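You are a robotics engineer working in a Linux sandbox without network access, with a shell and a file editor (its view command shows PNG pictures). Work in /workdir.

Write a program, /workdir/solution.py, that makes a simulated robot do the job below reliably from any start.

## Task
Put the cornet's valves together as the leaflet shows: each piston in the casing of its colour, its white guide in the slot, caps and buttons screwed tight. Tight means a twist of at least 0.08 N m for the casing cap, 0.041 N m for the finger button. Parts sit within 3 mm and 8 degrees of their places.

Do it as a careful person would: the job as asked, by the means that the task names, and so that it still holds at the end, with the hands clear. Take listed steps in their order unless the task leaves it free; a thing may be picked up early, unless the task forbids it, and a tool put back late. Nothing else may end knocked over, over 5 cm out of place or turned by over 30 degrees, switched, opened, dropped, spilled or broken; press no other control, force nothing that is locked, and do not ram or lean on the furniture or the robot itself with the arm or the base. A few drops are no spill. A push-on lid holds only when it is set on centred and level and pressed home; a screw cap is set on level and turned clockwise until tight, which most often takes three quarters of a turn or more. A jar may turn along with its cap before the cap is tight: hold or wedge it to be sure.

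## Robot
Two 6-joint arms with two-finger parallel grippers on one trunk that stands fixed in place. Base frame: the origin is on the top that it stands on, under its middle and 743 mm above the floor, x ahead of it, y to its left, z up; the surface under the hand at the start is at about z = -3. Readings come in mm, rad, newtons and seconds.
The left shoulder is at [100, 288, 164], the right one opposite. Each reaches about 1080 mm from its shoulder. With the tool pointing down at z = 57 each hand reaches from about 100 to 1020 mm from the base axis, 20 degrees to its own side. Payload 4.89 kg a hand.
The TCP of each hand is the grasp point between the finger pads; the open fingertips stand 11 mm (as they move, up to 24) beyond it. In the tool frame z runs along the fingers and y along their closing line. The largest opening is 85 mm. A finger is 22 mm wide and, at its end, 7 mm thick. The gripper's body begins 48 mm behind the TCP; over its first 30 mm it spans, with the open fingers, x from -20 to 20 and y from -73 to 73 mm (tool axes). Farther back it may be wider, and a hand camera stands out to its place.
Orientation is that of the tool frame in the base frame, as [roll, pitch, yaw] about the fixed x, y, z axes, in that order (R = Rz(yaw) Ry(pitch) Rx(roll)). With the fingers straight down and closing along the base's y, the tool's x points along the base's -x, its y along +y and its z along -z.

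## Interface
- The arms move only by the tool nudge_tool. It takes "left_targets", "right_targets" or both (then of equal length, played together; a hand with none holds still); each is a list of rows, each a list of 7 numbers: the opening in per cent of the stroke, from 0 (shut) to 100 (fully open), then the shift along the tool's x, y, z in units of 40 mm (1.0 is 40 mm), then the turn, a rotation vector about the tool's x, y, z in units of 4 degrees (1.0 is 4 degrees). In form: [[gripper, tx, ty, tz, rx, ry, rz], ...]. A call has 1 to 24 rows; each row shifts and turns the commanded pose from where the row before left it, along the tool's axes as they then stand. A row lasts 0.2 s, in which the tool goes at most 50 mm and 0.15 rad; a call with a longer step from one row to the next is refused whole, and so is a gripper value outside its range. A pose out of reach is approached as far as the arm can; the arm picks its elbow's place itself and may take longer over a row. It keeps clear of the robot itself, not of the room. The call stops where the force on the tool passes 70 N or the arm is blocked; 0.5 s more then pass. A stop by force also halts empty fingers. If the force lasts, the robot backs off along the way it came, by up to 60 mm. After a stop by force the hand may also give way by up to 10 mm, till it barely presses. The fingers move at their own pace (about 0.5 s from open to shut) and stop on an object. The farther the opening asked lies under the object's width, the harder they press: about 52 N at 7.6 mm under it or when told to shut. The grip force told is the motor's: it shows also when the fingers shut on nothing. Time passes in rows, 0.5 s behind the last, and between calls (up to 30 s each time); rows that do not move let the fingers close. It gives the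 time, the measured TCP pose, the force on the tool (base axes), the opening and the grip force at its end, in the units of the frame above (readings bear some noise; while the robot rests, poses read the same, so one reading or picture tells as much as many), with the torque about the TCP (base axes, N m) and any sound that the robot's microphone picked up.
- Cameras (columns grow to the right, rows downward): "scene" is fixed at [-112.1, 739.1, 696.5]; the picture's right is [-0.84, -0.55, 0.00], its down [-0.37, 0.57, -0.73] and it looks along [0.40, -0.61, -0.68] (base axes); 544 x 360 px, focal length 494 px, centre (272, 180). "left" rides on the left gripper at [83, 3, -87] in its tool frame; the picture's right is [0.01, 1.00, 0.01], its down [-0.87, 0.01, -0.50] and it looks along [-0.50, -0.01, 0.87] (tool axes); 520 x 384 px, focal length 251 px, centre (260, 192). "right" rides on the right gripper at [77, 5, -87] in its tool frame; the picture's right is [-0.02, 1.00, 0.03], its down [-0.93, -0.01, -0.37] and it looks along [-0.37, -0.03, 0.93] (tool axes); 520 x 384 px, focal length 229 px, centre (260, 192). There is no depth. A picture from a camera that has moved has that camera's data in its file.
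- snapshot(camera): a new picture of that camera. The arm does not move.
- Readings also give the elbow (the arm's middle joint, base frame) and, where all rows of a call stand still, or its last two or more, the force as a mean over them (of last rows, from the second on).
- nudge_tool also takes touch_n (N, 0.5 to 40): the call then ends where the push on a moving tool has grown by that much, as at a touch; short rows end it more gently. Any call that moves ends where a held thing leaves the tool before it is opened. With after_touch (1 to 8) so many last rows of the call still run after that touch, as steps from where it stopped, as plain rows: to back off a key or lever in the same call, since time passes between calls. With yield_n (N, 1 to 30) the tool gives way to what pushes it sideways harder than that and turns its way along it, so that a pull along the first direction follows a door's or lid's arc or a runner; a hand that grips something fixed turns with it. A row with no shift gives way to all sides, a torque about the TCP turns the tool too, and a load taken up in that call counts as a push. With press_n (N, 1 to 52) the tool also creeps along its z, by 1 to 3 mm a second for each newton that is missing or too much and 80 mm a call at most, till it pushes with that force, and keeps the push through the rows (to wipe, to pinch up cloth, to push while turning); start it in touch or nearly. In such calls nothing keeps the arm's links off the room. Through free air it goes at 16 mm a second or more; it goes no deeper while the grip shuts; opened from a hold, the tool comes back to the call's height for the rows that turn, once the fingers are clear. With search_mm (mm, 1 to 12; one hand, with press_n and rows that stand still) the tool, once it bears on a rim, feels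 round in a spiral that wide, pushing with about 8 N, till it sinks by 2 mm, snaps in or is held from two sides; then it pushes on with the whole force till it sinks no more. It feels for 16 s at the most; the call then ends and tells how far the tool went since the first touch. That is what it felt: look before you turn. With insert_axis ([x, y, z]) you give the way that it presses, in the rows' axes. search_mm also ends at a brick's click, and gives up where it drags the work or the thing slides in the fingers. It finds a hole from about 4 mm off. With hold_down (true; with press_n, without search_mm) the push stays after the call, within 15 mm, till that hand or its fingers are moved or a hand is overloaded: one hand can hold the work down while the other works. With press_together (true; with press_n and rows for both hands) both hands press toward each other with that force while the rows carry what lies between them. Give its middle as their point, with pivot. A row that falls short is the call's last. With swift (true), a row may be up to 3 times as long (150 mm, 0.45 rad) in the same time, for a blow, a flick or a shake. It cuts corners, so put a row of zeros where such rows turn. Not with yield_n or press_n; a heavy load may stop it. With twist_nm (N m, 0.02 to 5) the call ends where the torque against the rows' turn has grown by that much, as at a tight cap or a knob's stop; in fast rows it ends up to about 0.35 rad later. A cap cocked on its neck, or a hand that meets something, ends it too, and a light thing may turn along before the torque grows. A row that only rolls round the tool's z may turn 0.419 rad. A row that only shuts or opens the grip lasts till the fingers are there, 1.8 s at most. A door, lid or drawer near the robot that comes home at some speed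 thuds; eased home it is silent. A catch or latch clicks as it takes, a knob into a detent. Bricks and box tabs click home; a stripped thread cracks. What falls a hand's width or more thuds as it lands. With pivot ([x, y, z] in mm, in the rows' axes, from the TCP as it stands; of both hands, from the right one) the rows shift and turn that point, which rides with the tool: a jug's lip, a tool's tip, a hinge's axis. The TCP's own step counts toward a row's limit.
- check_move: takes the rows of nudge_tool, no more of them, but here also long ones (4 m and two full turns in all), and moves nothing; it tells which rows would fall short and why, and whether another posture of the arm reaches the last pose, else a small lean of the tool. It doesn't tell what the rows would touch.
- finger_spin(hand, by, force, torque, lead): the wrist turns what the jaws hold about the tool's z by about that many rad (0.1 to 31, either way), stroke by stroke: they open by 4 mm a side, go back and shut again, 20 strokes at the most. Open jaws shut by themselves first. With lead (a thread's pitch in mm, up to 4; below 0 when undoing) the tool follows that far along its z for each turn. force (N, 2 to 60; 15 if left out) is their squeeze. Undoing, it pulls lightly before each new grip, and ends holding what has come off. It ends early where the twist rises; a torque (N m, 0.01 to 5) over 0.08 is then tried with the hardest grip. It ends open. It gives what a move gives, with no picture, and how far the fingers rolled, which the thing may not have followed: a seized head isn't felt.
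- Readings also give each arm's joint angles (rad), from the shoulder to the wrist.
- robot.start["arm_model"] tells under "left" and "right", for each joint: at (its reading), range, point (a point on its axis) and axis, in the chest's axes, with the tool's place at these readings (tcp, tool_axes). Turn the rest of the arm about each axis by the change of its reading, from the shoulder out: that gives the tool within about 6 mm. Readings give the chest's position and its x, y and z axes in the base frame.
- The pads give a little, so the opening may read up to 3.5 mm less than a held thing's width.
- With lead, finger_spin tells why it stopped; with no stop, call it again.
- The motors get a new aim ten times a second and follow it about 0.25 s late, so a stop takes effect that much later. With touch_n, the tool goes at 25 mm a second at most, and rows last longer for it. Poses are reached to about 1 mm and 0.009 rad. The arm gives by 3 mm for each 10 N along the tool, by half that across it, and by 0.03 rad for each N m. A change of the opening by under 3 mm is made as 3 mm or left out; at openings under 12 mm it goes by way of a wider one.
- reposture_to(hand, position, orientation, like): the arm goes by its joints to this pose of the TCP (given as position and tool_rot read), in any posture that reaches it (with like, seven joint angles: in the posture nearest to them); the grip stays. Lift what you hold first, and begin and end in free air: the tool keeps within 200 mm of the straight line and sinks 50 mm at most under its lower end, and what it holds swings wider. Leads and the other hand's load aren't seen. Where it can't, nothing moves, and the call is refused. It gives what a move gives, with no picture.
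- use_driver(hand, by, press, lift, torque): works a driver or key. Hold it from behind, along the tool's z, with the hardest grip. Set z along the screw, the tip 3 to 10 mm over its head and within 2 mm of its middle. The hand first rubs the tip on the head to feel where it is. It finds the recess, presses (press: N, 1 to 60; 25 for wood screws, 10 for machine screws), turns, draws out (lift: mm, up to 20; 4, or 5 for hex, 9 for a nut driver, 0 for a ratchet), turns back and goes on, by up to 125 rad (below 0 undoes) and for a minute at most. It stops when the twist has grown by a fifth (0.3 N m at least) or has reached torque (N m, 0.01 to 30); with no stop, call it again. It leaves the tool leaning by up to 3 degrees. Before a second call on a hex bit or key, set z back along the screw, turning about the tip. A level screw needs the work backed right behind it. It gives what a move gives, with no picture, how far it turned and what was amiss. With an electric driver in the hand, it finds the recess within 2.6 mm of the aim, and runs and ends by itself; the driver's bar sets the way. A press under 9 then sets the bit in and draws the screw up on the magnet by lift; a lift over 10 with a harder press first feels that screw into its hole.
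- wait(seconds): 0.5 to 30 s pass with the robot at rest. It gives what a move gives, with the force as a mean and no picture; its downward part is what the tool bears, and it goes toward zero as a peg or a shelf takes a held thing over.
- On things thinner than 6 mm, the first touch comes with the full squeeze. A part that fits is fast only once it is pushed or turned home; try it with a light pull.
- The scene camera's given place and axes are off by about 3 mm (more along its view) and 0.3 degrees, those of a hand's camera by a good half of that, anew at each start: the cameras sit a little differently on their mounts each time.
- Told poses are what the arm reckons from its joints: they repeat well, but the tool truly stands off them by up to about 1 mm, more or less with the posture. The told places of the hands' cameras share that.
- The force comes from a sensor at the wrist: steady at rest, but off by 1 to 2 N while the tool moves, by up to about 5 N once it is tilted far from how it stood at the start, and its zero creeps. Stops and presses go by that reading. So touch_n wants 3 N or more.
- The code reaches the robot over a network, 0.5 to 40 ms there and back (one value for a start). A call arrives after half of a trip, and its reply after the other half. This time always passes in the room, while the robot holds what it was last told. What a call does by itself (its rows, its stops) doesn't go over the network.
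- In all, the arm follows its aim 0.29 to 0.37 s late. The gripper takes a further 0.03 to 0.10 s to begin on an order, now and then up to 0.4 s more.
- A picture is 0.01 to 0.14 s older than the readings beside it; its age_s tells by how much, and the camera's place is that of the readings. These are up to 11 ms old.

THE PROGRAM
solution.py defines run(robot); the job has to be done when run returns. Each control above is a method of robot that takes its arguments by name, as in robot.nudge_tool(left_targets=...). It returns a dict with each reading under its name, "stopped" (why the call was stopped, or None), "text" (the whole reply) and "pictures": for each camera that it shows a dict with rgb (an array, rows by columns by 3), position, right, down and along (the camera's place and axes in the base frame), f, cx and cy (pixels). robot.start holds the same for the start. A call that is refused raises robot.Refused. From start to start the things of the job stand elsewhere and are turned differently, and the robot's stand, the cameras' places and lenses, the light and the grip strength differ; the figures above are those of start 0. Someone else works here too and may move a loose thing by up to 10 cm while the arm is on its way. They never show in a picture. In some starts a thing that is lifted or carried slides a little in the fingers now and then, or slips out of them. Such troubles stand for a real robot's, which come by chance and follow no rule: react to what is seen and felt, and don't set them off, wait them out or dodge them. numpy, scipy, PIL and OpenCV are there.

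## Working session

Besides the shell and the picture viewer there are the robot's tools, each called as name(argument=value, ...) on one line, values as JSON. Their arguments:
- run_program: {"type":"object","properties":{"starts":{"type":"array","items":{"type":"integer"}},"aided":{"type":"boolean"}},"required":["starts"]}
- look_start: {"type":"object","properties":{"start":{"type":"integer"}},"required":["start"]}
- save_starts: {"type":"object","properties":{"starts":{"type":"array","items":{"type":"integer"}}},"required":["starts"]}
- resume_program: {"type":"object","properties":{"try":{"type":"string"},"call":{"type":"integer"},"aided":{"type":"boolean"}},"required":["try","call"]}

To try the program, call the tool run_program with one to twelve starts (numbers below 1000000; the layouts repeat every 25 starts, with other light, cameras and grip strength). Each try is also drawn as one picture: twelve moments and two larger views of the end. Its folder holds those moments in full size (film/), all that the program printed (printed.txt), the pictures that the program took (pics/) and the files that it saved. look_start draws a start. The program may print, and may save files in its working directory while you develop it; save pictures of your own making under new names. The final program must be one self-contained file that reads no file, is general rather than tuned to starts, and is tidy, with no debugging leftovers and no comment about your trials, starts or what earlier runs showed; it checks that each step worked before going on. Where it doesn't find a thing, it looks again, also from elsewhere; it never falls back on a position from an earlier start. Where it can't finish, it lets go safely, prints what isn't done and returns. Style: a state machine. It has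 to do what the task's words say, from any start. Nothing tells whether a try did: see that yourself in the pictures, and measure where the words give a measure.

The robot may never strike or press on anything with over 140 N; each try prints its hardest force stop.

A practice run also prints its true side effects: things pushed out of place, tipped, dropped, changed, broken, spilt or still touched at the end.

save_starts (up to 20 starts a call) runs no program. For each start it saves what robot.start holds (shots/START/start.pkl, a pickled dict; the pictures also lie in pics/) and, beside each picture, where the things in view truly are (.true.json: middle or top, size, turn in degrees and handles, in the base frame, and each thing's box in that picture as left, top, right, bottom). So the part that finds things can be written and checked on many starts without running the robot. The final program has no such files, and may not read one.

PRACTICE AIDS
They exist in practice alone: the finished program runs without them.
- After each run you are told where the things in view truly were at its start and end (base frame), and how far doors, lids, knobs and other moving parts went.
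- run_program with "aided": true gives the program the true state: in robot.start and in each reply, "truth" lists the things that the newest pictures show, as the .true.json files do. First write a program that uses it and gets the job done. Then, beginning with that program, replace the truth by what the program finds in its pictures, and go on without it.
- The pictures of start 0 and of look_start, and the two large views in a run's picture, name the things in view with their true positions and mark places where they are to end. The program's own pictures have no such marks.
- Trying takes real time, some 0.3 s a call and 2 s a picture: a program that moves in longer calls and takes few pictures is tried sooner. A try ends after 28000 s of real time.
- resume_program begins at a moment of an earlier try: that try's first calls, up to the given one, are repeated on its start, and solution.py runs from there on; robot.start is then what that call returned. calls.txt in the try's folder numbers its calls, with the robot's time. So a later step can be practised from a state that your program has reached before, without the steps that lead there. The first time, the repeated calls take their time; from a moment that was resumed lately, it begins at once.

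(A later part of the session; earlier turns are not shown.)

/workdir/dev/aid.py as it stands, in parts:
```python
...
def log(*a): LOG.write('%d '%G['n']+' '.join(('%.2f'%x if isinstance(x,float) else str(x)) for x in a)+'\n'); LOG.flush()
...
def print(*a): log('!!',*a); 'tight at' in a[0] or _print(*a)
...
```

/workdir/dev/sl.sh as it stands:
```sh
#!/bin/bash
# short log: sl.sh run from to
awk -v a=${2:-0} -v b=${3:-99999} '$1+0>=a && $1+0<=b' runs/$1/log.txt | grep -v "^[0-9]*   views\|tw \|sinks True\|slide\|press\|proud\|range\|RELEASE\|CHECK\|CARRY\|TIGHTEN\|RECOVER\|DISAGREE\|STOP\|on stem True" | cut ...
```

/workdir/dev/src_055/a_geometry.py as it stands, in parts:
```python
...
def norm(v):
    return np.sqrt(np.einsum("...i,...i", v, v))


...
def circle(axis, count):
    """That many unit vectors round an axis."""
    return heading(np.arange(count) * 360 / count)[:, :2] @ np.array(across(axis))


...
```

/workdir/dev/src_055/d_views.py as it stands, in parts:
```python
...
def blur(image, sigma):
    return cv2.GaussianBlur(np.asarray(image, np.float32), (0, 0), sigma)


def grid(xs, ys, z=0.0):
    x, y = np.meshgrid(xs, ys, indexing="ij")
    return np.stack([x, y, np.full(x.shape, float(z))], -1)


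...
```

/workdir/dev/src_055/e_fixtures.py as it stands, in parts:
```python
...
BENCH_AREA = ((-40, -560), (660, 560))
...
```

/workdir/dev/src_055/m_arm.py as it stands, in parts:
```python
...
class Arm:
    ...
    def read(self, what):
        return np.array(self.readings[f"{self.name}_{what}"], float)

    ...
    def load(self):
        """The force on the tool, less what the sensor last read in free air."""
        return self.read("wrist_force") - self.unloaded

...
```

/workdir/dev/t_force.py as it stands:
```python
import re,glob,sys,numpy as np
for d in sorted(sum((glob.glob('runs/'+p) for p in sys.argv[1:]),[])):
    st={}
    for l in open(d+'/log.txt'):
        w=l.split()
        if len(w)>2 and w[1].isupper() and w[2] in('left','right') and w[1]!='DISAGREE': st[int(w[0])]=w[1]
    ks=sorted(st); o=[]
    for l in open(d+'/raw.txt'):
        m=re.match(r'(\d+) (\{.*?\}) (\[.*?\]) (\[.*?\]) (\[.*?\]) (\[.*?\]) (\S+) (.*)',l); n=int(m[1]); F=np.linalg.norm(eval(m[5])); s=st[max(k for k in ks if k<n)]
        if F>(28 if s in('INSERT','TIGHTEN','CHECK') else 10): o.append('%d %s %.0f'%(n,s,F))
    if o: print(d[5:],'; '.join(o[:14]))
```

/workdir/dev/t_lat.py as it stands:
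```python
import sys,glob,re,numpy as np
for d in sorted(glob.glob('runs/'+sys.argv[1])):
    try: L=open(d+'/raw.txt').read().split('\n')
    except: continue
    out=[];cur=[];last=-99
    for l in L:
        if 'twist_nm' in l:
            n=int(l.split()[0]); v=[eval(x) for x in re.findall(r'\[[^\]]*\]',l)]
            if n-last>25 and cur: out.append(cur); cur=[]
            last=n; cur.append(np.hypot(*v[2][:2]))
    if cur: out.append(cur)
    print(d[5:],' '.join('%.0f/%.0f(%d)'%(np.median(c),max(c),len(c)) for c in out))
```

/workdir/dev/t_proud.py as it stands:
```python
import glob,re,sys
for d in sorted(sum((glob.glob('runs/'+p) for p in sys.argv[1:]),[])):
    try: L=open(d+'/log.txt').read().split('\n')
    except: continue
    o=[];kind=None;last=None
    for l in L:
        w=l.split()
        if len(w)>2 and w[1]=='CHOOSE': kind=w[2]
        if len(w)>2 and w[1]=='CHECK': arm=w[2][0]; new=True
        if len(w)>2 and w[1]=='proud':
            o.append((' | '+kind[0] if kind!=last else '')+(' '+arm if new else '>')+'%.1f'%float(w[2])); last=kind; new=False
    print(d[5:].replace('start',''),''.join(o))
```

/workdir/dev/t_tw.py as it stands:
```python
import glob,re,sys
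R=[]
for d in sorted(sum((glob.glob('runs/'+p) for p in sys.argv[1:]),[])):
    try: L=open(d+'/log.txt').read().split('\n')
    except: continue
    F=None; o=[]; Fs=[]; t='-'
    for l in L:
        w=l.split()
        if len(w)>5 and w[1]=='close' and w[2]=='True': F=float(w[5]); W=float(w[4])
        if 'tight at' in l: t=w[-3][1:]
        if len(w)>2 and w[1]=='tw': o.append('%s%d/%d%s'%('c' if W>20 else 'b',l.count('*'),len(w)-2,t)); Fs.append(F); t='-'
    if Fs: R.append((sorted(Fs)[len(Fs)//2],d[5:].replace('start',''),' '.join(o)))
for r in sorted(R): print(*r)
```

run_program(starts=[109,110,111,112,121,123,124,125,146], aided=true)

```text
start 109: the program ran to its end; ended at 2195 s after 1123 calls; force stops 0; side effects: none; picture: runs/056_start109/film.png
truly, at the start (base frame, mm): valve spring middle [346.0, 114.0, 11.0], turned -169.0 degrees; red piston middle [311.0, 362.0, 50.0], turned -55.0 degrees; valve spring middle [370.0, 443.0, 11.0], turned -166.0 degrees; green piston middle [257.0, 363.0, 50.0], turned -140.0 degrees; blue piston middle [204.0, 362.0, 50.0], turned -70.0 degrees; finger button middle [380.0, -116.0, 0.0], turned -93.0 degrees; casing cap middle [81.0, -63.0, -2.0], turned 122.0 degrees; leaflet middle [487.0, 133.0, 126.0], turned -89.0 degrees
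truly, at the end (base frame, mm): casing cap middle [220.0, 55.0, 123.0], turned 92.0 degrees; finger button middle [220.0, 55.0, 150.0], turned 139.0 degrees; casing cap middle [220.0, 29.0, 123.0], turned 3.0 degrees; finger button middle [220.0, 81.0, 150.0], turned 20.0 degrees; casing cap middle [220.0, 81.0, 123.0], turned 17.0 degrees; finger button middle [220.0, 29.0, 150.0], turned -79.0 degrees
Setback: the left arm was stopped on its way: the arm fell short.
The valves are put together.

start 110: the program ran to its end; ended at 1978 s after 1000 calls; force stops 0; side effects: none; picture: runs/056_start110/film.png
truly, at the start (base frame, mm): valve spring middle [112.0, 44.0, 11.0], turned -94.0 degrees; red piston middle [310.0, 293.0, 54.0], turned -52.0 degrees; green piston middle [251.0, 290.0, 54.0], turned -137.0 degrees; valve spring middle [123.0, 165.0, 11.0], turned 141.0 degrees; blue piston middle [193.0, 286.0, 54.0], turned -67.0 degrees; casing cap middle [271.0, -310.0, 5.0], turned -47.0 degrees; finger button middle [307.0, -392.0, -1.0], turned -55.0 degrees; casing cap middle [531.0, -334.0, -3.0], turned -144.0 degrees; finger button middle [349.0, -248.0, 7.0], turned -75.0 degrees; casing cap middle [281.0, -420.0, -3.0], turned -68.0 degrees; finger button middle [318.0, -35.0, -1.0], turned 27.0 degrees; leaflet middle [516.0, 18.0, 124.0], turned -93.0 degrees
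truly, at the end (base frame, mm): casing cap middle [228.0, -21.0, 133.0], turned 43.0 degrees; finger button middle [227.0, 7.0, 163.0], turned -166.0 degrees; casing cap middle [227.0, 7.0, 133.0], turned -157.0 degrees; finger button middle [228.0, -22.0, 163.0], turned -47.0 degrees; casing cap middle [230.0, -50.0, 133.0], turned -143.0 degrees; finger button middle [230.0, -50.0, 163.0], turned -172.0 degrees
The valves are put together.

start 111: the program ran to its end; ended at 1934 s after 993 calls; force stops 0; side effects: none; picture: runs/056_start111/film.png
truly, at the start (base frame, mm): red piston middle [222.0, 353.0, 61.0], turned -61.0 degrees; green piston middle [338.0, 341.0, 61.0], turned -146.0 degrees; valve spring middle [362.0, 41.0, 18.0], turned -94.0 degrees; blue piston middle [280.0, 347.0, 61.0], turned -76.0 degrees; casing cap middle [350.0, -292.0, 4.0], turned -93.0 degrees; casing cap middle [149.0, -296.0, 12.0], turned 51.0 degrees; casing cap middle [6.0, -215.0, 4.0], turned 49.0 degrees; leaflet middle [503.0, 14.0, 131.0], turned -101.0 degrees
truly, at the end (base frame, mm): casing cap middle [208.0, 72.0, 140.0], turned 106.0 degrees; finger button middle [208.0, 72.0, 170.0], turned 106.0 degrees; casing cap middle [202.0, 15.0, 140.0], turned 145.0 degrees; finger button middle [205.0, 44.0, 170.0], turned -12.0 degrees; casing cap middle [205.0, 44.0, 140.0], turned 156.0 degrees; finger button middle [202.0, 15.0, 170.0], turned -163.0 degrees
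The valves are put together.

start 112: the program ran to its end; ended at 2041 s after 1024 calls; force stops 0; side effects: none; picture: runs/056_start112/film.png
truly, at the start (base frame, mm): valve spring middle [384.0, 113.0, 11.0], turned -9.0 degrees; red piston middle [183.0, 286.0, 53.0], turned -51.0 degrees; valve spring middle [343.0, 142.0, 11.0], turned -39.0 degrees; green piston middle [239.0, 291.0, 53.0], turned -136.0 degrees; valve spring middle [364.0, -104.0, 11.0], turned 155.0 degrees; blue piston middle [296.0, 294.0, 53.0], turned -66.0 degrees; casing cap middle [379.0, -194.0, -2.0], turned 12.0 degrees; finger button middle [307.0, -325.0, 8.0], turned -154.0 degrees; casing cap middle [112.0, -133.0, -2.0], turned 133.0 degrees; finger button middle [154.0, -257.0, 0.0], turned -153.0 degrees; finger button middle [319.0, -420.0, 0.0], turned -43.0 degrees; leaflet middle [551.0, -24.0, 126.0], turned -76.0 degrees
truly, at the end (base frame, mm): casing cap middle [220.0, -20.0, 130.0], turned -51.0 degrees; finger button middle [222.0, -48.0, 159.0], turned -150.0 degrees; casing cap middle [222.0, -48.0, 130.0], turned 101.0 degrees; finger button middle [220.0, -20.0, 159.0], turned 4.0 degrees; casing cap middle [219.0, 8.0, 130.0], turned 68.0 degrees; finger button middle [218.0, 7.0, 159.0], turned -150.0 degrees
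The valves are put together.

start 121: the program ran to its end; ended at 2028 s after 1057 calls; force stops 0; side effects: none; picture: runs/056_start121/film.png
truly, at the start (base frame, mm): valve spring middle [200.0, 325.0, 19.0], turned -171.0 degrees; red piston middle [208.0, 290.0, 53.0], turned -53.0 degrees; valve spring middle [383.0, 57.0, 11.0], turned -158.0 degrees; green piston middle [263.0, 293.0, 53.0], turned -138.0 degrees; valve spring middle [225.0, 370.0, 11.0], turned -116.0 degrees; blue piston middle [320.0, 294.0, 53.0], turned -68.0 degrees; casing cap middle [126.0, -288.0, -2.0], turned 97.0 degrees; casing cap middle [445.0, -264.0, -2.0], turned 95.0 degrees; finger button middle [347.0, -389.0, 1.0], turned -116.0 degrees; casing cap middle [331.0, 35.0, -2.0], turned -5.0 degrees; leaflet middle [525.0, 109.0, 126.0], turned -89.0 degrees
truly, at the end (base frame, mm): casing cap middle [235.0, -44.0, 128.0], turned 130.0 degrees; finger button middle [234.0, -17.0, 156.0], turned 96.0 degrees; casing cap middle [234.0, -17.0, 128.0], turned -126.0 degrees; finger button middle [235.0, -44.0, 156.0], turned -72.0 degrees; casing cap middle [233.0, 11.0, 128.0], turned 120.0 degrees; finger button middle [233.0, 10.0, 156.0], turned -164.0 degrees
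The valves are put together.

start 123: the program ran to its end; ended at 2030 s after 1067 calls; force stops 0; side effects: none; picture: runs/056_start123/film.png
truly, at the start (base frame, mm): valve spring middle [125.0, 92.0, 9.0], turned -103.0 degrees; red piston middle [372.0, 359.0, 50.0], turned -59.0 degrees; valve spring middle [163.0, 175.0, 9.0], turned 11.0 degrees; green piston middle [318.0, 364.0, 50.0], turned -144.0 degrees; blue piston middle [264.0, 367.0, 50.0], turned -74.0 degrees; casing cap middle [156.0, -142.0, -3.0], turned -143.0 degrees; casing cap middle [483.0, -311.0, -3.0], turned -90.0 degrees; casing cap middle [124.0, -3.0, -3.0], turned 163.0 degrees; finger button middle [358.0, 31.0, -1.0], turned -47.0 degrees; leaflet middle [556.0, 65.0, 124.0], turned -102.0 degrees
truly, at the end (base frame, mm): red piston middle [256.0, 86.0, 102.0], turned -100.0 degrees; casing cap middle [253.0, 34.0, 123.0], turned -111.0 degrees; finger button middle [257.0, 86.0, 150.0], turned -110.0 degrees; casing cap middle [256.0, 60.0, 123.0], turned 26.0 degrees; finger button middle [255.0, 60.0, 150.0], turned -16.0 degrees; casing cap middle [258.0, 86.0, 123.0], turned 150.0 degrees; finger button middle [253.0, 33.0, 150.0], turned 37.0 degrees
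The valves are put together.

start 124: the program ran to its end; ended at 2463 s after 1273 calls; force stops 0; side effects: none; picture: runs/056_start124/film.png
truly, at the start (base frame, mm): red piston middle [249.0, 343.0, 52.0], turned -54.0 degrees; valve spring middle [217.0, 406.0, 0.0], turned -175.0 degrees; green piston middle [194.0, 342.0, 52.0], turned -139.0 degrees; valve spring middle [394.0, 300.0, 11.0], turned 148.0 degrees; blue piston middle [305.0, 345.0, 52.0], turned -69.0 degrees; casing cap middle [418.0, -185.0, -2.0], turned -81.0 degrees; casing cap middle [397.0, -46.0, -2.0], turned 52.0 degrees; leaflet middle [556.0, 24.0, 126.0], turned -84.0 degrees
truly, at the end (base frame, mm): casing cap middle [218.0, 8.0, 126.0], turned -66.0 degrees; finger button middle [217.0, 35.0, 154.0], turned 84.0 degrees; casing cap middle [217.0, 61.0, 126.0], turned 52.0 degrees; finger button middle [217.0, 61.0, 154.0], turned 28.0 degrees; casing cap middle [217.0, 35.0, 126.0], turned -59.0 degrees; finger button middle [218.0, 8.0, 154.0], turned -95.0 degrees
Setback: no hand gets at the button.
The valves are put together.

start 125: the program ran to its end; ended at 1841 s after 952 calls; force stops 0; side effects: none; picture: runs/056_start125/film.png
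truly, at the start (base frame, mm): valve spring middle [365.0, 354.0, 25.0], turned 161.0 degrees; red piston middle [271.0, 401.0, 61.0], turned -62.0 degrees; valve spring middle [381.0, 183.0, 17.0], turned -52.0 degrees; green piston middle [330.0, 396.0, 61.0], turned -147.0 degrees; valve spring middle [288.0, 321.0, 25.0], turned -89.0 degrees; blue piston middle [212.0, 408.0, 61.0], turned -77.0 degrees; casing cap middle [299.0, 187.0, 3.0], turned 28.0 degrees; finger button middle [345.0, -57.0, 5.0], turned 66.0 degrees; casing cap middle [345.0, 101.0, 3.0], turned -167.0 degrees; finger button middle [90.0, -99.0, 5.0], turned 62.0 degrees; casing cap middle [91.0, 96.0, 3.0], turned -67.0 degrees; finger button middle [168.0, -165.0, 13.0], turned 169.0 degrees; leaflet middle [510.0, 26.0, 130.0], turned -101.0 degrees
truly, at the end (base frame, mm): casing cap middle [192.0, 70.0, 142.0], turned 180.0 degrees; finger button middle [198.0, 127.0, 172.0], turned -59.0 degrees; casing cap middle [195.0, 99.0, 142.0], turned 30.0 degrees; finger button middle [195.0, 98.0, 172.0], turned 45.0 degrees; casing cap middle [198.0, 128.0, 142.0], turned 100.0 degrees; finger button middle [192.0, 69.0, 172.0], turned -3.0 degrees
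The valves are put together.

start 146: the program ran to its end; ended at 2077 s after 1075 calls; force stops 0; side effects: none; picture: runs/056_start146/film.png
truly, at the start (base frame, mm): valve spring middle [200.0, 325.0, 19.0], turned -171.0 degrees; red piston middle [208.0, 290.0, 53.0], turned -53.0 degrees; valve spring middle [383.0, 57.0, 11.0], turned -158.0 degrees; green piston middle [263.0, 293.0, 53.0], turned -138.0 degrees; valve spring middle [225.0, 370.0, 11.0], turned -116.0 degrees; blue piston middle [320.0, 294.0, 53.0], turned -68.0 degrees; casing cap middle [126.0, -288.0, -2.0], turned 97.0 degrees; casing cap middle [445.0, -264.0, -2.0], turned 95.0 degrees; finger button middle [347.0, -389.0, 1.0], turned -116.0 degrees; casing cap middle [331.0, 35.0, -2.0], turned -5.0 degrees; finger button middle [257.0, -401.0, 1.0], turned 156.0 degrees; leaflet middle [525.0, 109.0, 126.0], turned -89.0 degrees
truly, at the end (base frame, mm): casing cap middle [235.0, -44.0, 128.0], turned 130.0 degrees; finger button middle [234.0, -17.0, 156.0], turned 138.0 degrees; casing cap middle [233.0, 11.0, 128.0], turned -126.0 degrees; finger button middle [235.0, -44.0, 156.0], turned 109.0 degrees; casing cap middle [234.0, -17.0, 128.0], turned 118.0 degrees; finger button middle [234.0, 10.0, 156.0], turned -164.0 degrees
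The valves are put together.
```

```bash
cd /workdir; python3 dev/t_proud.py '056*'; python3 dev/t_lat.py '056*'; python3 dev/t_force.py '056*'; python3 dev/t_tw.py '056*'; for d in runs/056*; do echo $d $(grep screwed $d/log.txt | awk '{printf "%d/%s ",$3,$4}'); done; grep -B8 -A6 "fell short\." runs/056_start109/log.txt | cut -c1-260
```

```text
056_109  | p r-0.8 l-1.0 l-0.9 | c r-1.0 r-1.0 l-1.1 | b r-2.1 l-2.0 r-2.0
056_110  | p r-0.6 l-0.8 l-0.8 | c r-0.4 l-0.7 l-0.8 | b l-2.2 r-1.6 r-1.9
056_111  | p r-1.0 l-0.8 l1.2>-0.9 | c r-0.9 l-0.8 l-0.7 | b l-2.2 l-2.0 l-2.0
056_112  | p r-0.7 l-1.1 l-1.1 | c l-1.5 r-0.9 r-0.7 | b l-2.5 r-1.8 r-1.8
056_121  | p l-0.3>-0.3 l-0.2>-0.2 l-0.1>-0.2 | c l0.0>-0.1 l-0.1>-0.1 r-0.8 | b l-1.4>-1.4 l-1.6 l-1.6
056_123  | p l-1.2 l-1.2 l-1.2 | c r-1.2 r-1.3 r-1.1 | b l-2.2 l-2.4 r-2.2
056_124  | p r-1.4 l-0.2>-1.3 l0.2>-1.0 | c r-0.8 r-0.8 r-0.8 | b r-2.2 l-2.2 r-2.1
056_125  | p r-1.1 r-0.9 r-0.9 | c l-0.7 l-0.9 l-0.9 | b r-2.1 r-2.2 r-2.0
056_146  | p l0.9>-1.2 l1.6>-1.1 l1.4>-1.2 | c r-0.6 l-1.0 l-0.8 | b l-2.3 r-2.0 l-2.3
056_start109 0/4(14) 0/1(15) 0/4(21) 0/2(10) 1/2(10) 0/1(12)
056_start110 0/3(13) 1/1(13) 2/5(18) 1/2(10) 1/3(10) 0/1(12)
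056_start111 2/4(10) 1/1(10) 1/6(13) 1/1(8) 1/1(8) 1/2(9)
056_start112 1/4(12) 1/1(12) 1/6(20) 2/2(10) 1/1(10) 1/3(12)
056_start121 1/6(12) 1/4(11) 1/5(17) 1/4(9) 1/5(9) 1/6(10)
056_start123 1/4(13) 1/4(12) 1/2(20) 2/5(9) 1/2(9) 1/1(11)
056_start124 1/4(13) 1/8(13) 1/4(20) 1/2(10) 1/4(10) 1/3(12)
056_start125 4/6(13) 2/5(12) 2/6(18) 1/3(10) 1/4(10) 1/4(12)
056_start146 4/5(11) 2/6(12) 1/5(17) 1/4(9) 2/4(9) 2/6(10)
17.8 056_146 c1/11.21 c2/12.17 c2/17.20 b2/9.11 b1/9.13 b1/10.12
18.8 056_111 c1/10.25 c1/10.24 c1/13.28 b1/8.13 b1/8.13 b1/9.13
19.7 056_123 c1/13.23 c2/12.18 c2/20.21 b1/9.12 b1/9.12 b1/11.12
19.9 056_112 c1/12.38 c1/12.28 c1/20.34 b1/10.13 b1/10.18 b1/12.14
24.6 056_125 c2/13.48 c1/12.52 c1/18.51 b1/10.15 b1/10.16 b1/12.22
30.0 056_109 c1/14.31 c1/15.20 c1/21.23 b1/10.13 b1/10.16 b1/12.18
37.1 056_121 c1/12.21 c1/11.19 c2/17.32 b1/9.14 b1/9.12 b1/10.15
39.0 056_124 c1/13.31 c1/13.65 c2/20.53 b1/10.16 b1/10.20 b2/12.30
42.7 056_110 c1/13.45 c1/13.51 c1/18.66 b1/10.12 b1/10.25 b3/12.28
runs/056_start109 762/0.31 794/0.20 774/0.23 759/0.13 743/0.16 769/0.18
runs/056_start110 792/0.45 795/0.51 804/0.66 785/0.12 789/0.25 798/0.28
runs/056_start111 568/0.25 570/0.24 573/0.28 571/0.13 563/0.13 564/0.13
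runs/056_start112 758/0.38 757/0.28 770/0.34 756/0.13 751/0.18 760/0.14
runs/056_start121 646/0.21 639/0.19 654/0.32 638/0.14 637/0.12 634/0.15
runs/056_start123 643/0.23 635/0.18 661/0.21 644/0.12 647/0.12 673/0.12
runs/056_start124 751/0.31 743/0.65 760/0.53 743/0.16 749/0.20 754/0.30
runs/056_start125 798/0.48 793/0.52 810/0.51 796/0.15 797/0.16 806/0.22
runs/056_start146 630/0.21 637/0.17 649/0.20 619/0.11 638/0.13 650/0.12
482 CHECK right t885 cpu78 mem489
487    proud -1.02 True [0.5 0.3 0.8] 13.20
488 CHOOSE cap blue cap[ 146.5 -338.5   -0. ] T9 s44
488 EXAMINE right t895 cpu78 mem489
507   views right 4 [ 146.5 -338.5   -0. ] | true casing cap [-0.5  0.5 -2. ] T0 Y-42.0
507   rec cap[ 146.2 -338.1   -1.9] T0 s33 | true casing cap [-0.2  0.1 -0.1] T0 Y-42.0
507 PICK right t919 cpu83 mem489
516   close True 23.80 24.27 23.1 [ 1.5 -0.4  0. ]
517 !! Setback: the left arm was stopped on its way: the arm fell short.
517 RECOVER left t953 cpu89 mem489
518 CARRY left t954 cpu89 mem489
518 SET_DOWN left t954 cpu89 mem489
525 CHOOSE cap blue cap[ 321.1 -387.1   -1.7] T178 s41
525 EXAMINE right t978 cpu90 mem489
547   views right 4 [ 321.1 -387.1   -1.7] | true casing cap [-0.1 -0.9 -0.3] T0 Y-9.0
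```

```bash
cd /workdir && n=$(grep "no hand gets" runs/056_start124/log.txt | cut -d' ' -f1); dev/sl.sh 056_start124 $((n-60)) $((n+330)); grep "fell short\." runs/056_start109/log.txt | cut -d' ' -f1 | while read n; do awk -v n=$n '$1>=n-6 && $1<=n+3' runs/056_start109/raw.txt | cut -c1-200; done
```

```text
956   rec spring[163.1 374.1   9.9] T92 s-2 | true valve spring [  53.9 -312.1   31.1] T0 Y68.0
S956 
973 CHOOSE button green button[ -36.3 -512.3   -0.2] T51 s6
989   rec button[ -37.2 -511.2   -0.5] T51 s8 | true blue piston [254.2 519.2 105.5] T0 Y-93.0
1005   rec button[ -36.2 -512.3   -0.4] T52 s9 | true blue piston [253.2 520.3 105.4] T0 Y-93.0
1005 PICK right
1005 !! Setback: no hand gets at the button.
1005 CHOOSE button green cap[  34.3 -527.9    4.3] T138 s18
1021   rec button[  35.1 -525.6    0.8] T51 s-3 | true blue piston [181.9 533.6 104.2] T0 Y-93.0
S1021 S1037 S1054 S1071 S1091 
1110 CHOOSE button green spring[ 209.9 -288.3    7.4] T90 s14
1130   rec button[ 211.9 -282.     9.4] T179 s-0 | true blue piston [  5.1 290.   95.6] T0 Y-93.0
S1130 
1148 CHOOSE button green button[234.1 -51.2  14.1] T90 s5
1169   rec button[233.2 -52.2  11.8] T0 s32 | true finger button [-0.2  0.2  0.2] T0 Y13.0
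1169 PICK right
1175   close True 16.00 16.95 23.2 [0.9 2.1 3.9]
1176 SET_DOWN right
1181 CHOOSE button green button[380.  -60.    0.2] T0 s32
1201   rec button[380.1 -60.1   0.1] T0 s38 | true finger button [-0.1  0.1 -0.1] T0 Y57.0
1201 PICK right
1207   close True 16.40 16.95 38.0 [ 0.2 -0.5  0.2]
1210 INSERT right
1264   screwed 754.88 0.30 30.43 0.00
1264 !! The green valve's button is tight at 0.30 N m.
1271 FINISH right
1273 !! The valves are put together.
511 {'left_targets': 3} [118.7, 261.6, 674.4] [-3.142, -0.002, 2.843] [0.3, 0.0, -0.3] [0.01, 0.04, -0.01] 38.0 None
513 {'left_targets': 24} [284.9, -261.1, 258.5] [-3.051, 0.251, 1.061] [1.2, 0.3, -0.1] [-0.05, 0.15, -0.06] 38.0 None
514 {'left_targets': 7} [147.3, -337.8, 67.7] [3.136, 0.347, 0.526] [1.0, -0.4, 0.4] [0.07, 0.09, -0.08] 38.0 None
515 {'left_targets': 16, 'touch_n': 4.0} [148.1, -338.3, 22.5] [-3.138, 0.346, 0.529] [1.2, -0.3, 0.1] [0.04, 0.12, -0.08] 38.0 None
516 {'left_targets': 3} [148.1, -338.3, 22.5] [-3.14, 0.346, 0.529] [1.5, -0.4, 0.0] [0.03, 0.15, -0.08] 23.8 None
517 {'left_targets': 8} [147.8, -337.6, 50.9] [-3.14, 0.346, 0.529] [1.3, -0.4, -0.2] [0.04, 0.14, -0.09] 23.8 None
518 {'left_targets': 5} [147.8, -337.6, 50.7] [-3.138, 0.346, 0.529] [1.0, -0.4, 0.1] [0.05, 0.08, -0.08] 23.8 None
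520 {'left_targets': 24} [372.4, -120.0, 323.6] [-3.096, -0.107, -2.658] [0.2, -0.1, -0.2] [0.01, 0.0, -0.02] 23.8 None
```

```bash
cd /workdir && cat > dev/t_search.py <<'E'
import sys,glob
for d in sorted(sum((glob.glob('runs/'+a) for a in sys.argv[1:]),[])):
    try: L=open(d+'/log.txt').read().split('\n')
    except: continue
    s=e=0; ms=me=0
    for l in L:
        w=l.split()
        if len(w)<2: continue
        if w[1]=='SEARCH': s+=1
        if w[1]=='EXAMINE': e+=1
        ms=max(ms,s); me=max(me,e)
        if w[1]=='RELEASE': s=e=0
    if ms>1: print(d[5:],int(d.split('start')[1])%25,'search',ms,'examine',me)
E
python3 dev/t_search.py '04[2367]*' '05[346]*'; dev/sl.sh 056_start124 840 1170 | cut -c1-110; grep "views" runs/056_start124/log.txt | awk '$1>840' | cut -c1-60
```

```text
042_start53 3 search 6 examine 3
042_start58 8 search 6 examine 8
043_start65 15 search 6 examine 15
043_start67 17 search 5 examine 16
043_start74 24 search 3 examine 3
046_start67 17 search 4 examine 7
046_start78 3 search 7 examine 5
047_start80 5 search 2 examine 4
047_start84 9 search 3 examine 3
047_start85 10 search 2 examine 3
056_start124 24 search 7 examine 6
850   screwed 743.17 0.16 17.60 0.01
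850 !! The red valve's button is tight at 0.16 N m.
857 CHOOSE button blue button[ 151.4 -241.6   -0.9] T0 s43
878   rec button[ 151.4 -241.7    0.2] T1 s40 | true finger button [ 0.6 -0.3 -0.2] T0 Y61.0
878 PICK left
884   close True 16.80 16.95 36.7 [ 0.8  1.  -0.4]
887 INSERT left
931   screwed 749.34 0.20 14.59 -0.06
931 !! The blue valve's button is tight at 0.20 N m.
938 CHOOSE button green spring[171.6 363.5   9.1] T90 s15
956   rec spring[163.1 374.1   9.9] T92 s-2 | true valve spring [  53.9 -312.1   31.1] T0 Y68.0
S956 
973 CHOOSE button green button[ -36.3 -512.3   -0.2] T51 s6
989   rec button[ -37.2 -511.2   -0.5] T51 s8 | true blue piston [254.2 519.2 105.5] T0 Y-93.0
1005   rec button[ -36.2 -512.3   -0.4] T52 s9 | true blue piston [253.2 520.3 105.4] T0 Y-93.0
1005 PICK right
1005 !! Setback: no hand gets at the button.
1005 CHOOSE button green cap[  34.3 -527.9    4.3] T138 s18
1021   rec button[  35.1 -525.6    0.8] T51 s-3 | true blue piston [181.9 533.6 104.2] T0 Y-93.0
S1021 S1037 S1054 S1071 S1091 
1110 CHOOSE button green spring[ 209.9 -288.3    7.4] T90 s14
1130   rec button[ 211.9 -282.     9.4] T179 s-0 | true blue piston [  5.1 290.   95.6] T0 Y-93.0
S1130 
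1148 CHOOSE button green button[234.1 -51.2  14.1] T90 s5
1169   rec button[233.2 -52.2  11.8] T0 s32 | true finger button [-0.2  0.2  0.2] T0 Y13.0
1169 PICK right
878   views left 4 [ 151.4 -241.6   -0.9] | true finger butt
956   views left 4 [171.6 363.5   9.1] | true valve spring [
973   views right 3 [ -40.  -500.     3.3] | true blue pisto
989   views right 4 [ -36.3 -512.3   -0.2] | true blue pisto
1005   views left 4 [ -36.3 -512.3   -0.2] | true blue pisto
1021   views right 4 [  34.3 -527.9    4.3] | true blue pist
1037   views right 4 [  56.  -455.     3.3] | true blue pist
1054   views right 4 [  32.  -416.     3.3] | true blue pist
1071   views right 4 [  92.  -428.     3.3] | true blue pist
1091   views left 4 [ 44.  430.    3.3] | true valve spring 
1110   views right 4 [  59.  -380.     3.3] | true blue pist
1130   views right 4 [ 209.9 -288.3    7.4] | true blue pist
1148   views left 4 [ 83.  403.    3.3] | true valve spring 
1169   views right 4 [234.1 -51.2  14.1] | true finger butto
1201   views right 4 [380.  -60.    0.2] | true finger butto
```

```bash
cd /workdir && cat dev/src/f_parts.py; sed -n 173,262p dev/src/c_bench.py
```

```text
# ---------------------------------------------------------------------------- recognising the parts

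# What a probe adds to the evidence: weights of the edge along it, of any edge, of tangled edges; and a constant.
EDGE, QUIET, TANGLED = (1.5, -0.5, 0, -0.22), (0, -0.5, 0, 0.13), (0, 0, 0.6, -0.17)
COIL, COIL_OUTLINE = (0.2, 0.2, 0.4, -0.28), (1.0, 0, 0, -0.22)
VIEW_ANGLES = np.arange(0, 181, 4)


@functools.cache
def probes(kind):
    """Where a part shows edges and where it shows none, in a frame whose x is turned toward the camera.

    Gives the probes' places, directions and scoring, and their weights for each angle between axis and sight.
    """
    rows = []

    def ring(height, radius, scoring, weight, outside=False, step=3.0):
        ways = heading(np.linspace(0, 360, max(8, round(2 * math.pi * radius / step)), endpoint=False))
        rows.extend((radius * way + height * UP, np.cross(UP, way), scoring, weight * 2 * math.pi * radius / len(ways), outside) for way in ways)

    for height, radius, weight in kind.rings:
        ring(height, radius, EDGE, weight)
    for height, radius in kind.plain:
        ring(height, radius, QUIET, 1, step=5)
    for low, high, radius in kind.sections:
        count = max(3, round((high - low) / 5))
        for height, sign in itertools.product(np.linspace(low, high, 2 * count + 1)[1::2], (-1, 1)):
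            rows.append(((0, sign * radius, height), UP, COIL_OUTLINE if kind is SPRING else EDGE, (high - low) / count, False))
            rows.append(((0, sign * (radius + 3.5), height), UP, QUIET, (high - low) / count, True))
            if kind is SPRING:
                rows.extend(((x, sign * y, height), EY, COIL, 3, False) for x, y in ((0, 5), (4, 2), (-4, 2)))
        ring(low - 2.5, radius + 2.5, QUIET, 1, True, 5)
        ring(high + 2.5, radius + 2.5, QUIET, 1, True, 5)
    if kind is BUTTON:
        ring(6, 5.5, TANGLED, 1)
    places, ways, scoring, lengths, outside = (np.array(column, float) for column in zip(*rows))
    sights = heading(VIEW_ANGLES)[:, [1, 2, 0]]
    solids = [Cone(low * UP, high * UP, radius) for low, high, radius in kind.sections]
    gaps = np.array([distance_to(solids, places[:, None] + sight * np.arange(-40, 40, 0.5)[:, None]) for sight in sights])
    shown = np.where(outside, gaps.min(-1) > 2.3, (gaps[..., 80:].min(-1) > -0.25) | (scoring[:, 2] > 0) & (kind is SPRING))
    return places - kind.height / 2 * UP, ways, scoring, shown * lengths * norm(np.cross(ways, sights[:, None]))


def evidence(views, kind, size, centres, axes, smear=0.0):
    """How strongly the views speak for a part at each of these centres; axes is one axis or one for each centre."""
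    places, ways, scoring, weights = probes(kind)
    sums = []
    for view in views:
        sight = unit(view.camera.p - centres)
        frames = np.swapaxes(axes_round(axes, sight + 1e-6), -1, -2)
        edges = view.edges(round(2 * smear * view.focal / norm(view.camera.p - centres.mean(0))) / 2)
        along, strength, tangle, clear = view.read_edges(edges, centres[:, None] + size * places @ frames, ways @ frames)
        values = along * scoring[:, 0] + strength * scoring[:, 1] + tangle * scoring[:, 2] + clear * scoring[:, 3]
        index = angle_between(axes, sight)[:, None] / VIEW_ANGLES[1] * 0.9999
        below = index[:, 0].astype(int)
        sums.append(dot(values, weights[below] * (1 - index % 1) + weights[below + 1] * (index % 1)))
    return np.mean(np.minimum(sums, np.sort(sums, 0)[-min(2, len(views))] + 15), 0) - kind.chance / (1 + smear)


def refine(views, part, shift, lean, supports=()):
    """The part moved and tilted, by about that many mm and degrees, to where it matches best and rests on the supports."""
    sideways = np.radians(across(part.axis))
    hull = part.spheres()[:, :3] - part.centre

    def score(rows, smear):
        centres, axes = part.centre + rows[:, :3], unit(part.axis + rows[:, 3:] @ sideways)
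        total = evidence(views, part.kind, part.size, centres, axes, smear)
        if supports:
            turns = Rotation.from_rotvec(np.cross(part.axis, axes)).as_matrix()
            gaps = distance_to(supports, Pose(centres, turns).out(hull), 12.0).min(-1)
            leaning = np.abs(angle_between(axes, UP)[:, None] - part.kind.rests).min(-1)
            total -= 6 * np.maximum(np.abs(gaps) - 1.2, 0) + np.minimum(0.5 * leaning, 6)
        return total

    best, spread = np.zeros(5), np.r_[np.broadcast_to(shift, 3), lean, lean]
    for smear, share in ((0.8, 1), (0, 0.35)):
        best, strength = maximise(lambda rows: score(rows, smear), best, share * spread, 5, 100)
    part = replace(part, centre=part.centre + best[:3], axis=unit(part.axis + best[3:] @ sideways), strength=strength)
    return coloured(views, part) if part.kind is PISTON else part


def coloured(views, piston):
    """The piston with the colour of its band. Many straight edges look like a lying piston, but have no such band."""
    band, metal = (tint_of(views, piston.at(height), 8.3 * piston.size, piston.axis) for height in (52, 30))
    vivid = np.clip((norm(band) + (band - metal) @ unit(band) - 0.24) / 0.14, piston.tilt < 20, 1)
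    return replace(piston, colour=name_colours([band])[0], guide=None, strength=piston.strength * vivid)


def resting_height(kind, axis):
    """How high a part's centre is over its lowest point."""
    return np.max([radius * norm(axis[..., :2]) - (height - kind.height / 2) * axis[..., 2]
                   for *ends, radius in kind.sections for height in ends], 0)


def resting_axes(kind):
    """The ways that a part may stand, lie or lean, in groups."""
    if kind is PISTON:
        return [[UP]] + [unit(heading(np.arange(0, 360, 8)) + slope * UP) for slope in (0, 0.2, -0.2, 0.6)]
    if kind is SPRING:
        return [[UP], heading(np.arange(0, 180, 15))]
    lying, leaning = heading(np.arange(0, 360, 24)), unit(UP + 0.45 * heading(np.arange(0, 360, 45)))
    return [[UP], [-UP], lying, np.r_[leaning, -leaning]] + [unit(UP + 1.3 * lying)] * (kind is BUTTON)


def best_guess(views, bench, spot, kind, axes, step):
    """The best match for a part that rests near a spot with one of these axes."""
    around = grid(*[np.arange(-12, 13, step)] * 2)
    floor = spot * [1, 1, 0] + around[norm(around) < 11.5]
    floor[:, 2] = bench.floor(floor)
    axes = np.repeat(axes, len(floor), 0)
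    centres = np.resize(floor, axes.shape) + bench.size * np.outer(resting_height(kind, axes), UP)
    centres -= 10 * (kind is PISTON) * axes * [1, 1, 0]       # what catches the eye is its coloured end
    scores = evidence(views, kind, bench.size, centres, axes, 1.0) - math.log(len(axes) / len(floor))
    return Part(kind, bench.size, centres[np.argmax(scores)], axes[np.argmax(scores)], strength=scores.max())


def recognise(views, bench, spot, kinds, hasty=False):
    """The likeliest part near a spot."""
    supports = [solid for solid in bench.fixed if solid.distance(spot) < 80]
    guesses = [best_guess(views, bench, spot, kind, axes, 3 if hasty else 2) for kind in kinds for axes in resting_axes(kind)]
    if hasty:
        guesses = [strongest(guesses)]
        if guesses[0].strength < -7:
            return guesses[0]
    return strongest(refine(views, guess, (1.5, 1.5, 2), 2.5 if guess.kind is PISTON else 7, supports) for guess in guesses)


def locate(views, bench, guess):
    """What close views show at the place of a guess."""
    if guess.kind is not PISTON:
        return recognise(views, bench, guess.centre, SMALL_KINDS)
    if not guess.tilt:
        return refine(views, guess, (2, 2, 1), 0)
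    return strongest([refine(views, guess, (2, 2, 1), 2), recognise(views, bench, guess.at(57), [PISTON])])


def fit_rack(views, bench):
    """Moves the rack to where its pistons match best. Tells whether they do."""
    places = np.array([piston.centre for piston in bench.racked_pistons()])
    views = sorted(views, key=lambda view: norm(view.camera.p - places[1]) / (view.sample(view.clear_of(), places).mean() + 0.01))[:4]
    shifts = grid(*[np.arange(-24, 25, 1.5)] * 2).reshape(-1, 3)
    scores = np.mean([evidence(views, PISTON, bench.size, place + shifts, UP, 1.0) for place in places], 0)
    shift = shifts[np.argmax(scores)]
    bench.rack = replace(bench.rack, origin=bench.rack.origin + shift)
    return scores.max() > scores[norm(shifts - shift) > 6].max() + CONVINCING


def strongest(parts):
    return max(parts, key=lambda part: part.strength)


def tangled_spots(views, clears, spots, wanted):
    """Those of the wanted spots of a grid where the edges are most tangled, as they are on the small parts."""
    maps = [np.dstack([view.edges(1.5)[..., 3] * clear, clear]) for view, clear in zip(views, clears)]
    tangle = np.max([mean_over(views, maps, spots + height * UP, 1.0) for height in (6, 12, 20)], 0)
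    peaks = (tangle == ndimage.maximum_filter(tangle, 7)) & (tangle > 0.05) & wanted
    return list(spots[peaks][np.argsort(-tangle[peaks])][:30 + 3 * len(views)])


def guess_at(views, clears, bench, spot, kinds):
    """What may lie near a spot. It counts for less where few views show it."""
    showing = [view for view, clear in zip(views, clears) if view.sample(clear, spot + 8 * UP) > 0.9]
    guess = recognise(sorted(showing or views, key=lambda view: norm(view.camera.p - spot))[:6], bench, spot, kinds, hasty=True)
    return replace(guess, strength=guess.strength * np.clip((len(showing) - 1) / 3, 0, 1))


def guide_profile(views, piston):
    """For the ways round a piston: how much whiter than its surroundings a guide there looks, and how squarely it is seen."""
    ways = circle(piston.axis, 360)
    points = np.array([piston.at(height) + GUIDE_RADIUS * piston.size * ways for height in GUIDE_HEIGHTS])
    contrasts, weights, facings = [], [], []
    for view in views:
        white, sight = np.log(view.rgb.min(-1) + np.float32(12)), view.camera.p - points.mean((0, 1))
        guide = ndimage.uniform_filter1d(view.sample(white, points).mean(0), 17, mode="wrap")
        around = view.sample(white, points.mean(0)[:, None] + 4.2 * piston.size * circle(unit(sight), 16))
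        contrasts.append(np.maximum(guide - np.percentile(around, 75, 1), -0.1))
        shown = view.sample(view.past_hand, points[0])
        weights.append(shown * np.clip(ways @ unit(sight) + 0.4, 0, 1) * min(190 / norm(sight), 1) ** 2)
        facings.append(shown * (ways @ sight) / max(norm(np.cross(sight, piston.axis)), 0.55 * norm(sight)))
    return ways, np.sum(np.multiply(weights, contrasts), 0) / (np.sum(weights, 0) + 0.5), np.max(facings, 0)


def seen_in_hand(view, hold):
    """How a part sits between the pads: as before, unless the picture shows clearly that it has slid or tipped."""
    pinch, spread = hold.at(hold.kind.height - hold.kind.bite / 2), np.array([2.5, 14.0, 5.0])

    def moved(rows):
        turns = turn(EY, rows[..., 2])
        return pinch + rows[..., :2] @ [np.cross(EY, hold.axis), hold.axis] + turns @ (hold.centre - pinch), turns @ hold.axis

    def score(rows, smear=0.0):
        centres, axes = moved(rows)
        match = evidence([view], hold.kind, hold.size, view.tool.out(centres), axes @ view.tool.R.T, smear)
        return match - 3 * np.abs(rows / spread).sum(-1)

    rng = np.random.default_rng(0)
    unmoved = score(rng.uniform(-1, 1, (200, 3)) * (1.2, 1.5, 1.0)).max()
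    rows = rng.laplace(0, 0.8 * spread, (5000, 3))
    fits = [maximise(score, row, (1, 1.5, 1.5), 6, 100) for row in rows[np.argsort(-score(rows, 0.8))[:5]]]
    best, match = max(fits, key=lambda fit: fit[1])
    centre, axis = moved(best)
    seen = replace(hold, centre=centre, axis=axis)
    return seen if match > unmoved + 4 and norm(seen.at(0) - hold.at(0)) > 3.5 else hold
class Bench:
    """What is known of the table and of everything that stands on it."""

    def __init__(self):
        self.level = -5.0
        self.leaflet = None     # pose of the printed face: x to the left, y up the sheet, z out of its back
        self.cornet = self.rack = self.tray = None
        self.parts = []         # the loose ones, and guesses at them
        self.valves = []
        self.fixed = self.fixed_things()

    @property
    def size(self):
        return self.cornet.size

    def settle(self, cornet):
        """Takes the table's height and the size factor from the exactly measured cornet."""
        self.cornet, self.level = cornet, cornet.origin[2]
        self.rack = Fixture(np.r_[self.rack.origin[:2], self.level], self.rack.yaw, cornet.size)
        self.tray = Fixture(np.r_[self.tray.origin[:2], self.level], self.tray.yaw)
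        self.fixed = self.fixed_things()

    def boards(self):
        boards = ((self.cornet, CORNET_BOARD), (self.rack, RACK_BOARD), (self.tray, TRAY_BOARD))
        return [fixture.box(corners) for fixture, corners in boards if fixture]

    def uprights(self):
        """The fixed things that stand up from the table and the boards."""
        solids = [Cone((0, 0, -10), (0, 0, 100), 54), Cone(*MAST)]
        if self.leaflet is not None:
            width, height = LEAFLET_HALF
            floor = Pose(self.leaflet.p * [1, 1, 0] + self.level * UP, turn(UP, bearing(self.leaflet.R[:, 1])))
            solids += [Box(self.leaflet, (-width - 3, -height - 3, -2), (width + 3, height + 3, 10)),
                       Box(floor, (0, -width, 0), (130, width, 150))]
        if self.cornet:
            solids += [self.cornet.box(block) for block in CORNET_BLOCKS]
            solids += [self.cornet.cone(a, b) for tube in CORNET_TUBES for a, b in zip(tube, tube[1:])]
            for y in CASING_PLACES:
                solids += [self.cornet.cone((0, y, 37, 12), (0, y, RIM_HEIGHT - 7, 11.7)),
                           self.cornet.cone((0, y, RIM_HEIGHT - 7, NECK), (0, y, RIM_HEIGHT, NECK))]
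        if self.rack:
            solids.append(self.rack.box(RACK_BLOCK))
        return solids

    def pegs(self):
        """The pegs and screw heads on the boards."""
        solids = []
        for fixture, (low, high), rows in ((self.cornet, CORNET_BOARD, ()), (self.rack, RACK_BOARD, RACK_PEGS), (self.tray, TRAY_BOARD, TRAY_PEGS)):
            pegs = [(x, *row) for x in RACK_PLACES for row in rows]
            pegs += [(x, y, 3.3, 2) for x in (low[0] + 7.5, high[0] - 7.5) for y in (low[1] + 7.5, high[1] - 7.5)]
            solids += [fixture.cone((x, y, high[2], r), (x, y, high[2] + height, r)) for x, y, r, height in pegs if fixture]
        return solids

    def fixed_things(self):
        table = Box(BASE_FRAME, (-900, -1500, -400), (1500, 1500, self.level))
        unexplored = [] if self.cornet else [Box(BASE_FRAME, *corners) for corners in UNEXPLORED]
        return [table] + self.boards() + self.uprights() + self.pegs() + unexplored

    def sure_parts(self):
        return [part for part in self.parts if part.is_sure] + [part for valve in self.valves for part in valve.parts]

    def count(self, kind):
        return sum(part.kind is kind for part in self.sure_parts())

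    @property
    def lacks_piston(self):
        return self.count(PISTON) < len(self.valves)

    def racked_pistons(self):
        return [Part(PISTON, self.size, self.rack.at((x, 0, RACK_FLOOR + PISTON.height / 2))) for x in RACK_PLACES]

    def solids(self, without=None):
        return self.fixed + [solid for part in self.sure_parts() if part is not without for solid in part.solids]

    def note(self, part, instead_of=None):
        """Takes a loose part in the place of whatever was thought to be there."""
        self.parts = [other for other in self.parts if other is not instead_of and not other.overlaps(part)] + [part]

    def floor(self, points):
        """Height of the table, the board or the ledge between the rack's holes under each point."""
        heights = np.full(points.shape[:-1], self.level)
        for board in self.boards() + [self.rack.box(ledge) for ledge in RACK_LEDGES]:
            on_it = (np.abs(board.frame.into(points))[..., :2] < board.half[:2]).all(-1)
            heights = np.where(on_it, board.bounds[1, 2], heights)
        return heights

    def depth_in_floor(self, part):
        """By how much the floor has to be lower than was thought, for a part to rest on it where it is seen."""
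        depth = self.floor(part.centre) - part.centre[2] + part.size * resting_height(part.kind, part.axis)
        return depth if 0 < depth < 1.6 else 0.0
```

```bash
cd /workdir && grep -n "BENCH_AREA" dev/src/*.py | head -2; OMP_NUM_THREADS=1 python3 - <<'E'
import pickle,numpy as np,cv2,glob
from scipy import ndimage
src=''.join(open(f).read() for f in sorted(glob.glob('dev/src/*.py'))); exec(src)
spots=grid(*(np.arange(low, high, 3) for low, high in zip(*BENCH_AREA)))
ims=[]
for n in('0938','1148'):
    d=pickle.load(open('runs/056_start124/job%s.pkl'%n,'rb')); h=d['hope'].astype(float)
    i=np.unravel_index(np.argmin(norm(spots[...,:2]-[233,-52])),h.shape)
    w=blur(h,12)*h**.3
    print(n,h[i],w[i],w.max(),h.shape)
    im=cv2.applyColorMap((np.clip(h,0,1)*255).astype(np.uint8),cv2.COLORMAP_VIRIDIS); cv2.circle(im,(int(i[1]),int(i[0])),5,(0,0,255),1); ims.append(cv2.resize(im,None,fx=2,fy=2,interpolation=0))
cv2.imwrite('dev/m.png',np.vstack(ims) if ims[0].shape[1]>ims[0].shape[0] else np.hstack(ims))
E
grep -h "button\[2[23][0-9]\.[0-9] *-[45][0-9]" runs/*_start{24,49,74,124}/log.txt | grep -o "button\[ *2[23][0-9]\.[0-9]* *-[45][0-9][^;]*" | cut -c1-50 | head -20
```

```text
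dev/src/e_fixtures.py:140:BENCH_AREA = ((-40, -560), (660, 560))
dev/src/e_fixtures.py:146:    spots = grid(*(np.arange(low, high, 12) for low, high in zip(*BENCH_AREA)), bench.level)
0938 0.0119781494140625 0.011924036900315764 0.988817036151886 (234, 374)
1148 0.016845703125 0.013472798018716212 0.6080965871042063 (234, 374)
button[234.2 -51.3  11.6] T0 s5
button[233.3 -52.   11. ] T0 s27 | true finger but
button[233.3 -52.   11. ] T0 s27
button[233.1 -52.   11.1] T1 s29 | true finger but
button[233.1 -52.   11.1] T0 s29
button[233.3 -52.   11. ] T0 s32 | true finger but
button[233.3 -52.   11. ] T0 s32
button[233.1 -51.9  11. ] T0 s32 | true finger but
button[233.1 -51.9  11. ] T0 s32
button[233.2 -52.1  11. ] T0 s30 | true finger but
button[233.2 -52.1  11. ] T0 s30
button[232.8 -52.1  11. ] T0 s29 | true finger but
button[232.8 -52.1  11. ] T0 s29
button[233.3 -51.8  11. ] T0 s33 | true finger but
button[233.3 -51.8  11. ] T0 s33
button[232.8 -51.9  11. ] T0 s31 | true finger but
button[232.8 -51.9  11. ] T0 s31
button[233.4 -51.8  11.1] T1 s30 | true finger but
button[233.4 -51.8  11.1] T0 s30
button[232.8 -51.7  10.9] T0 s31 | true finger butgrep: runs/*_start24/log.txt: No such file or directory
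```

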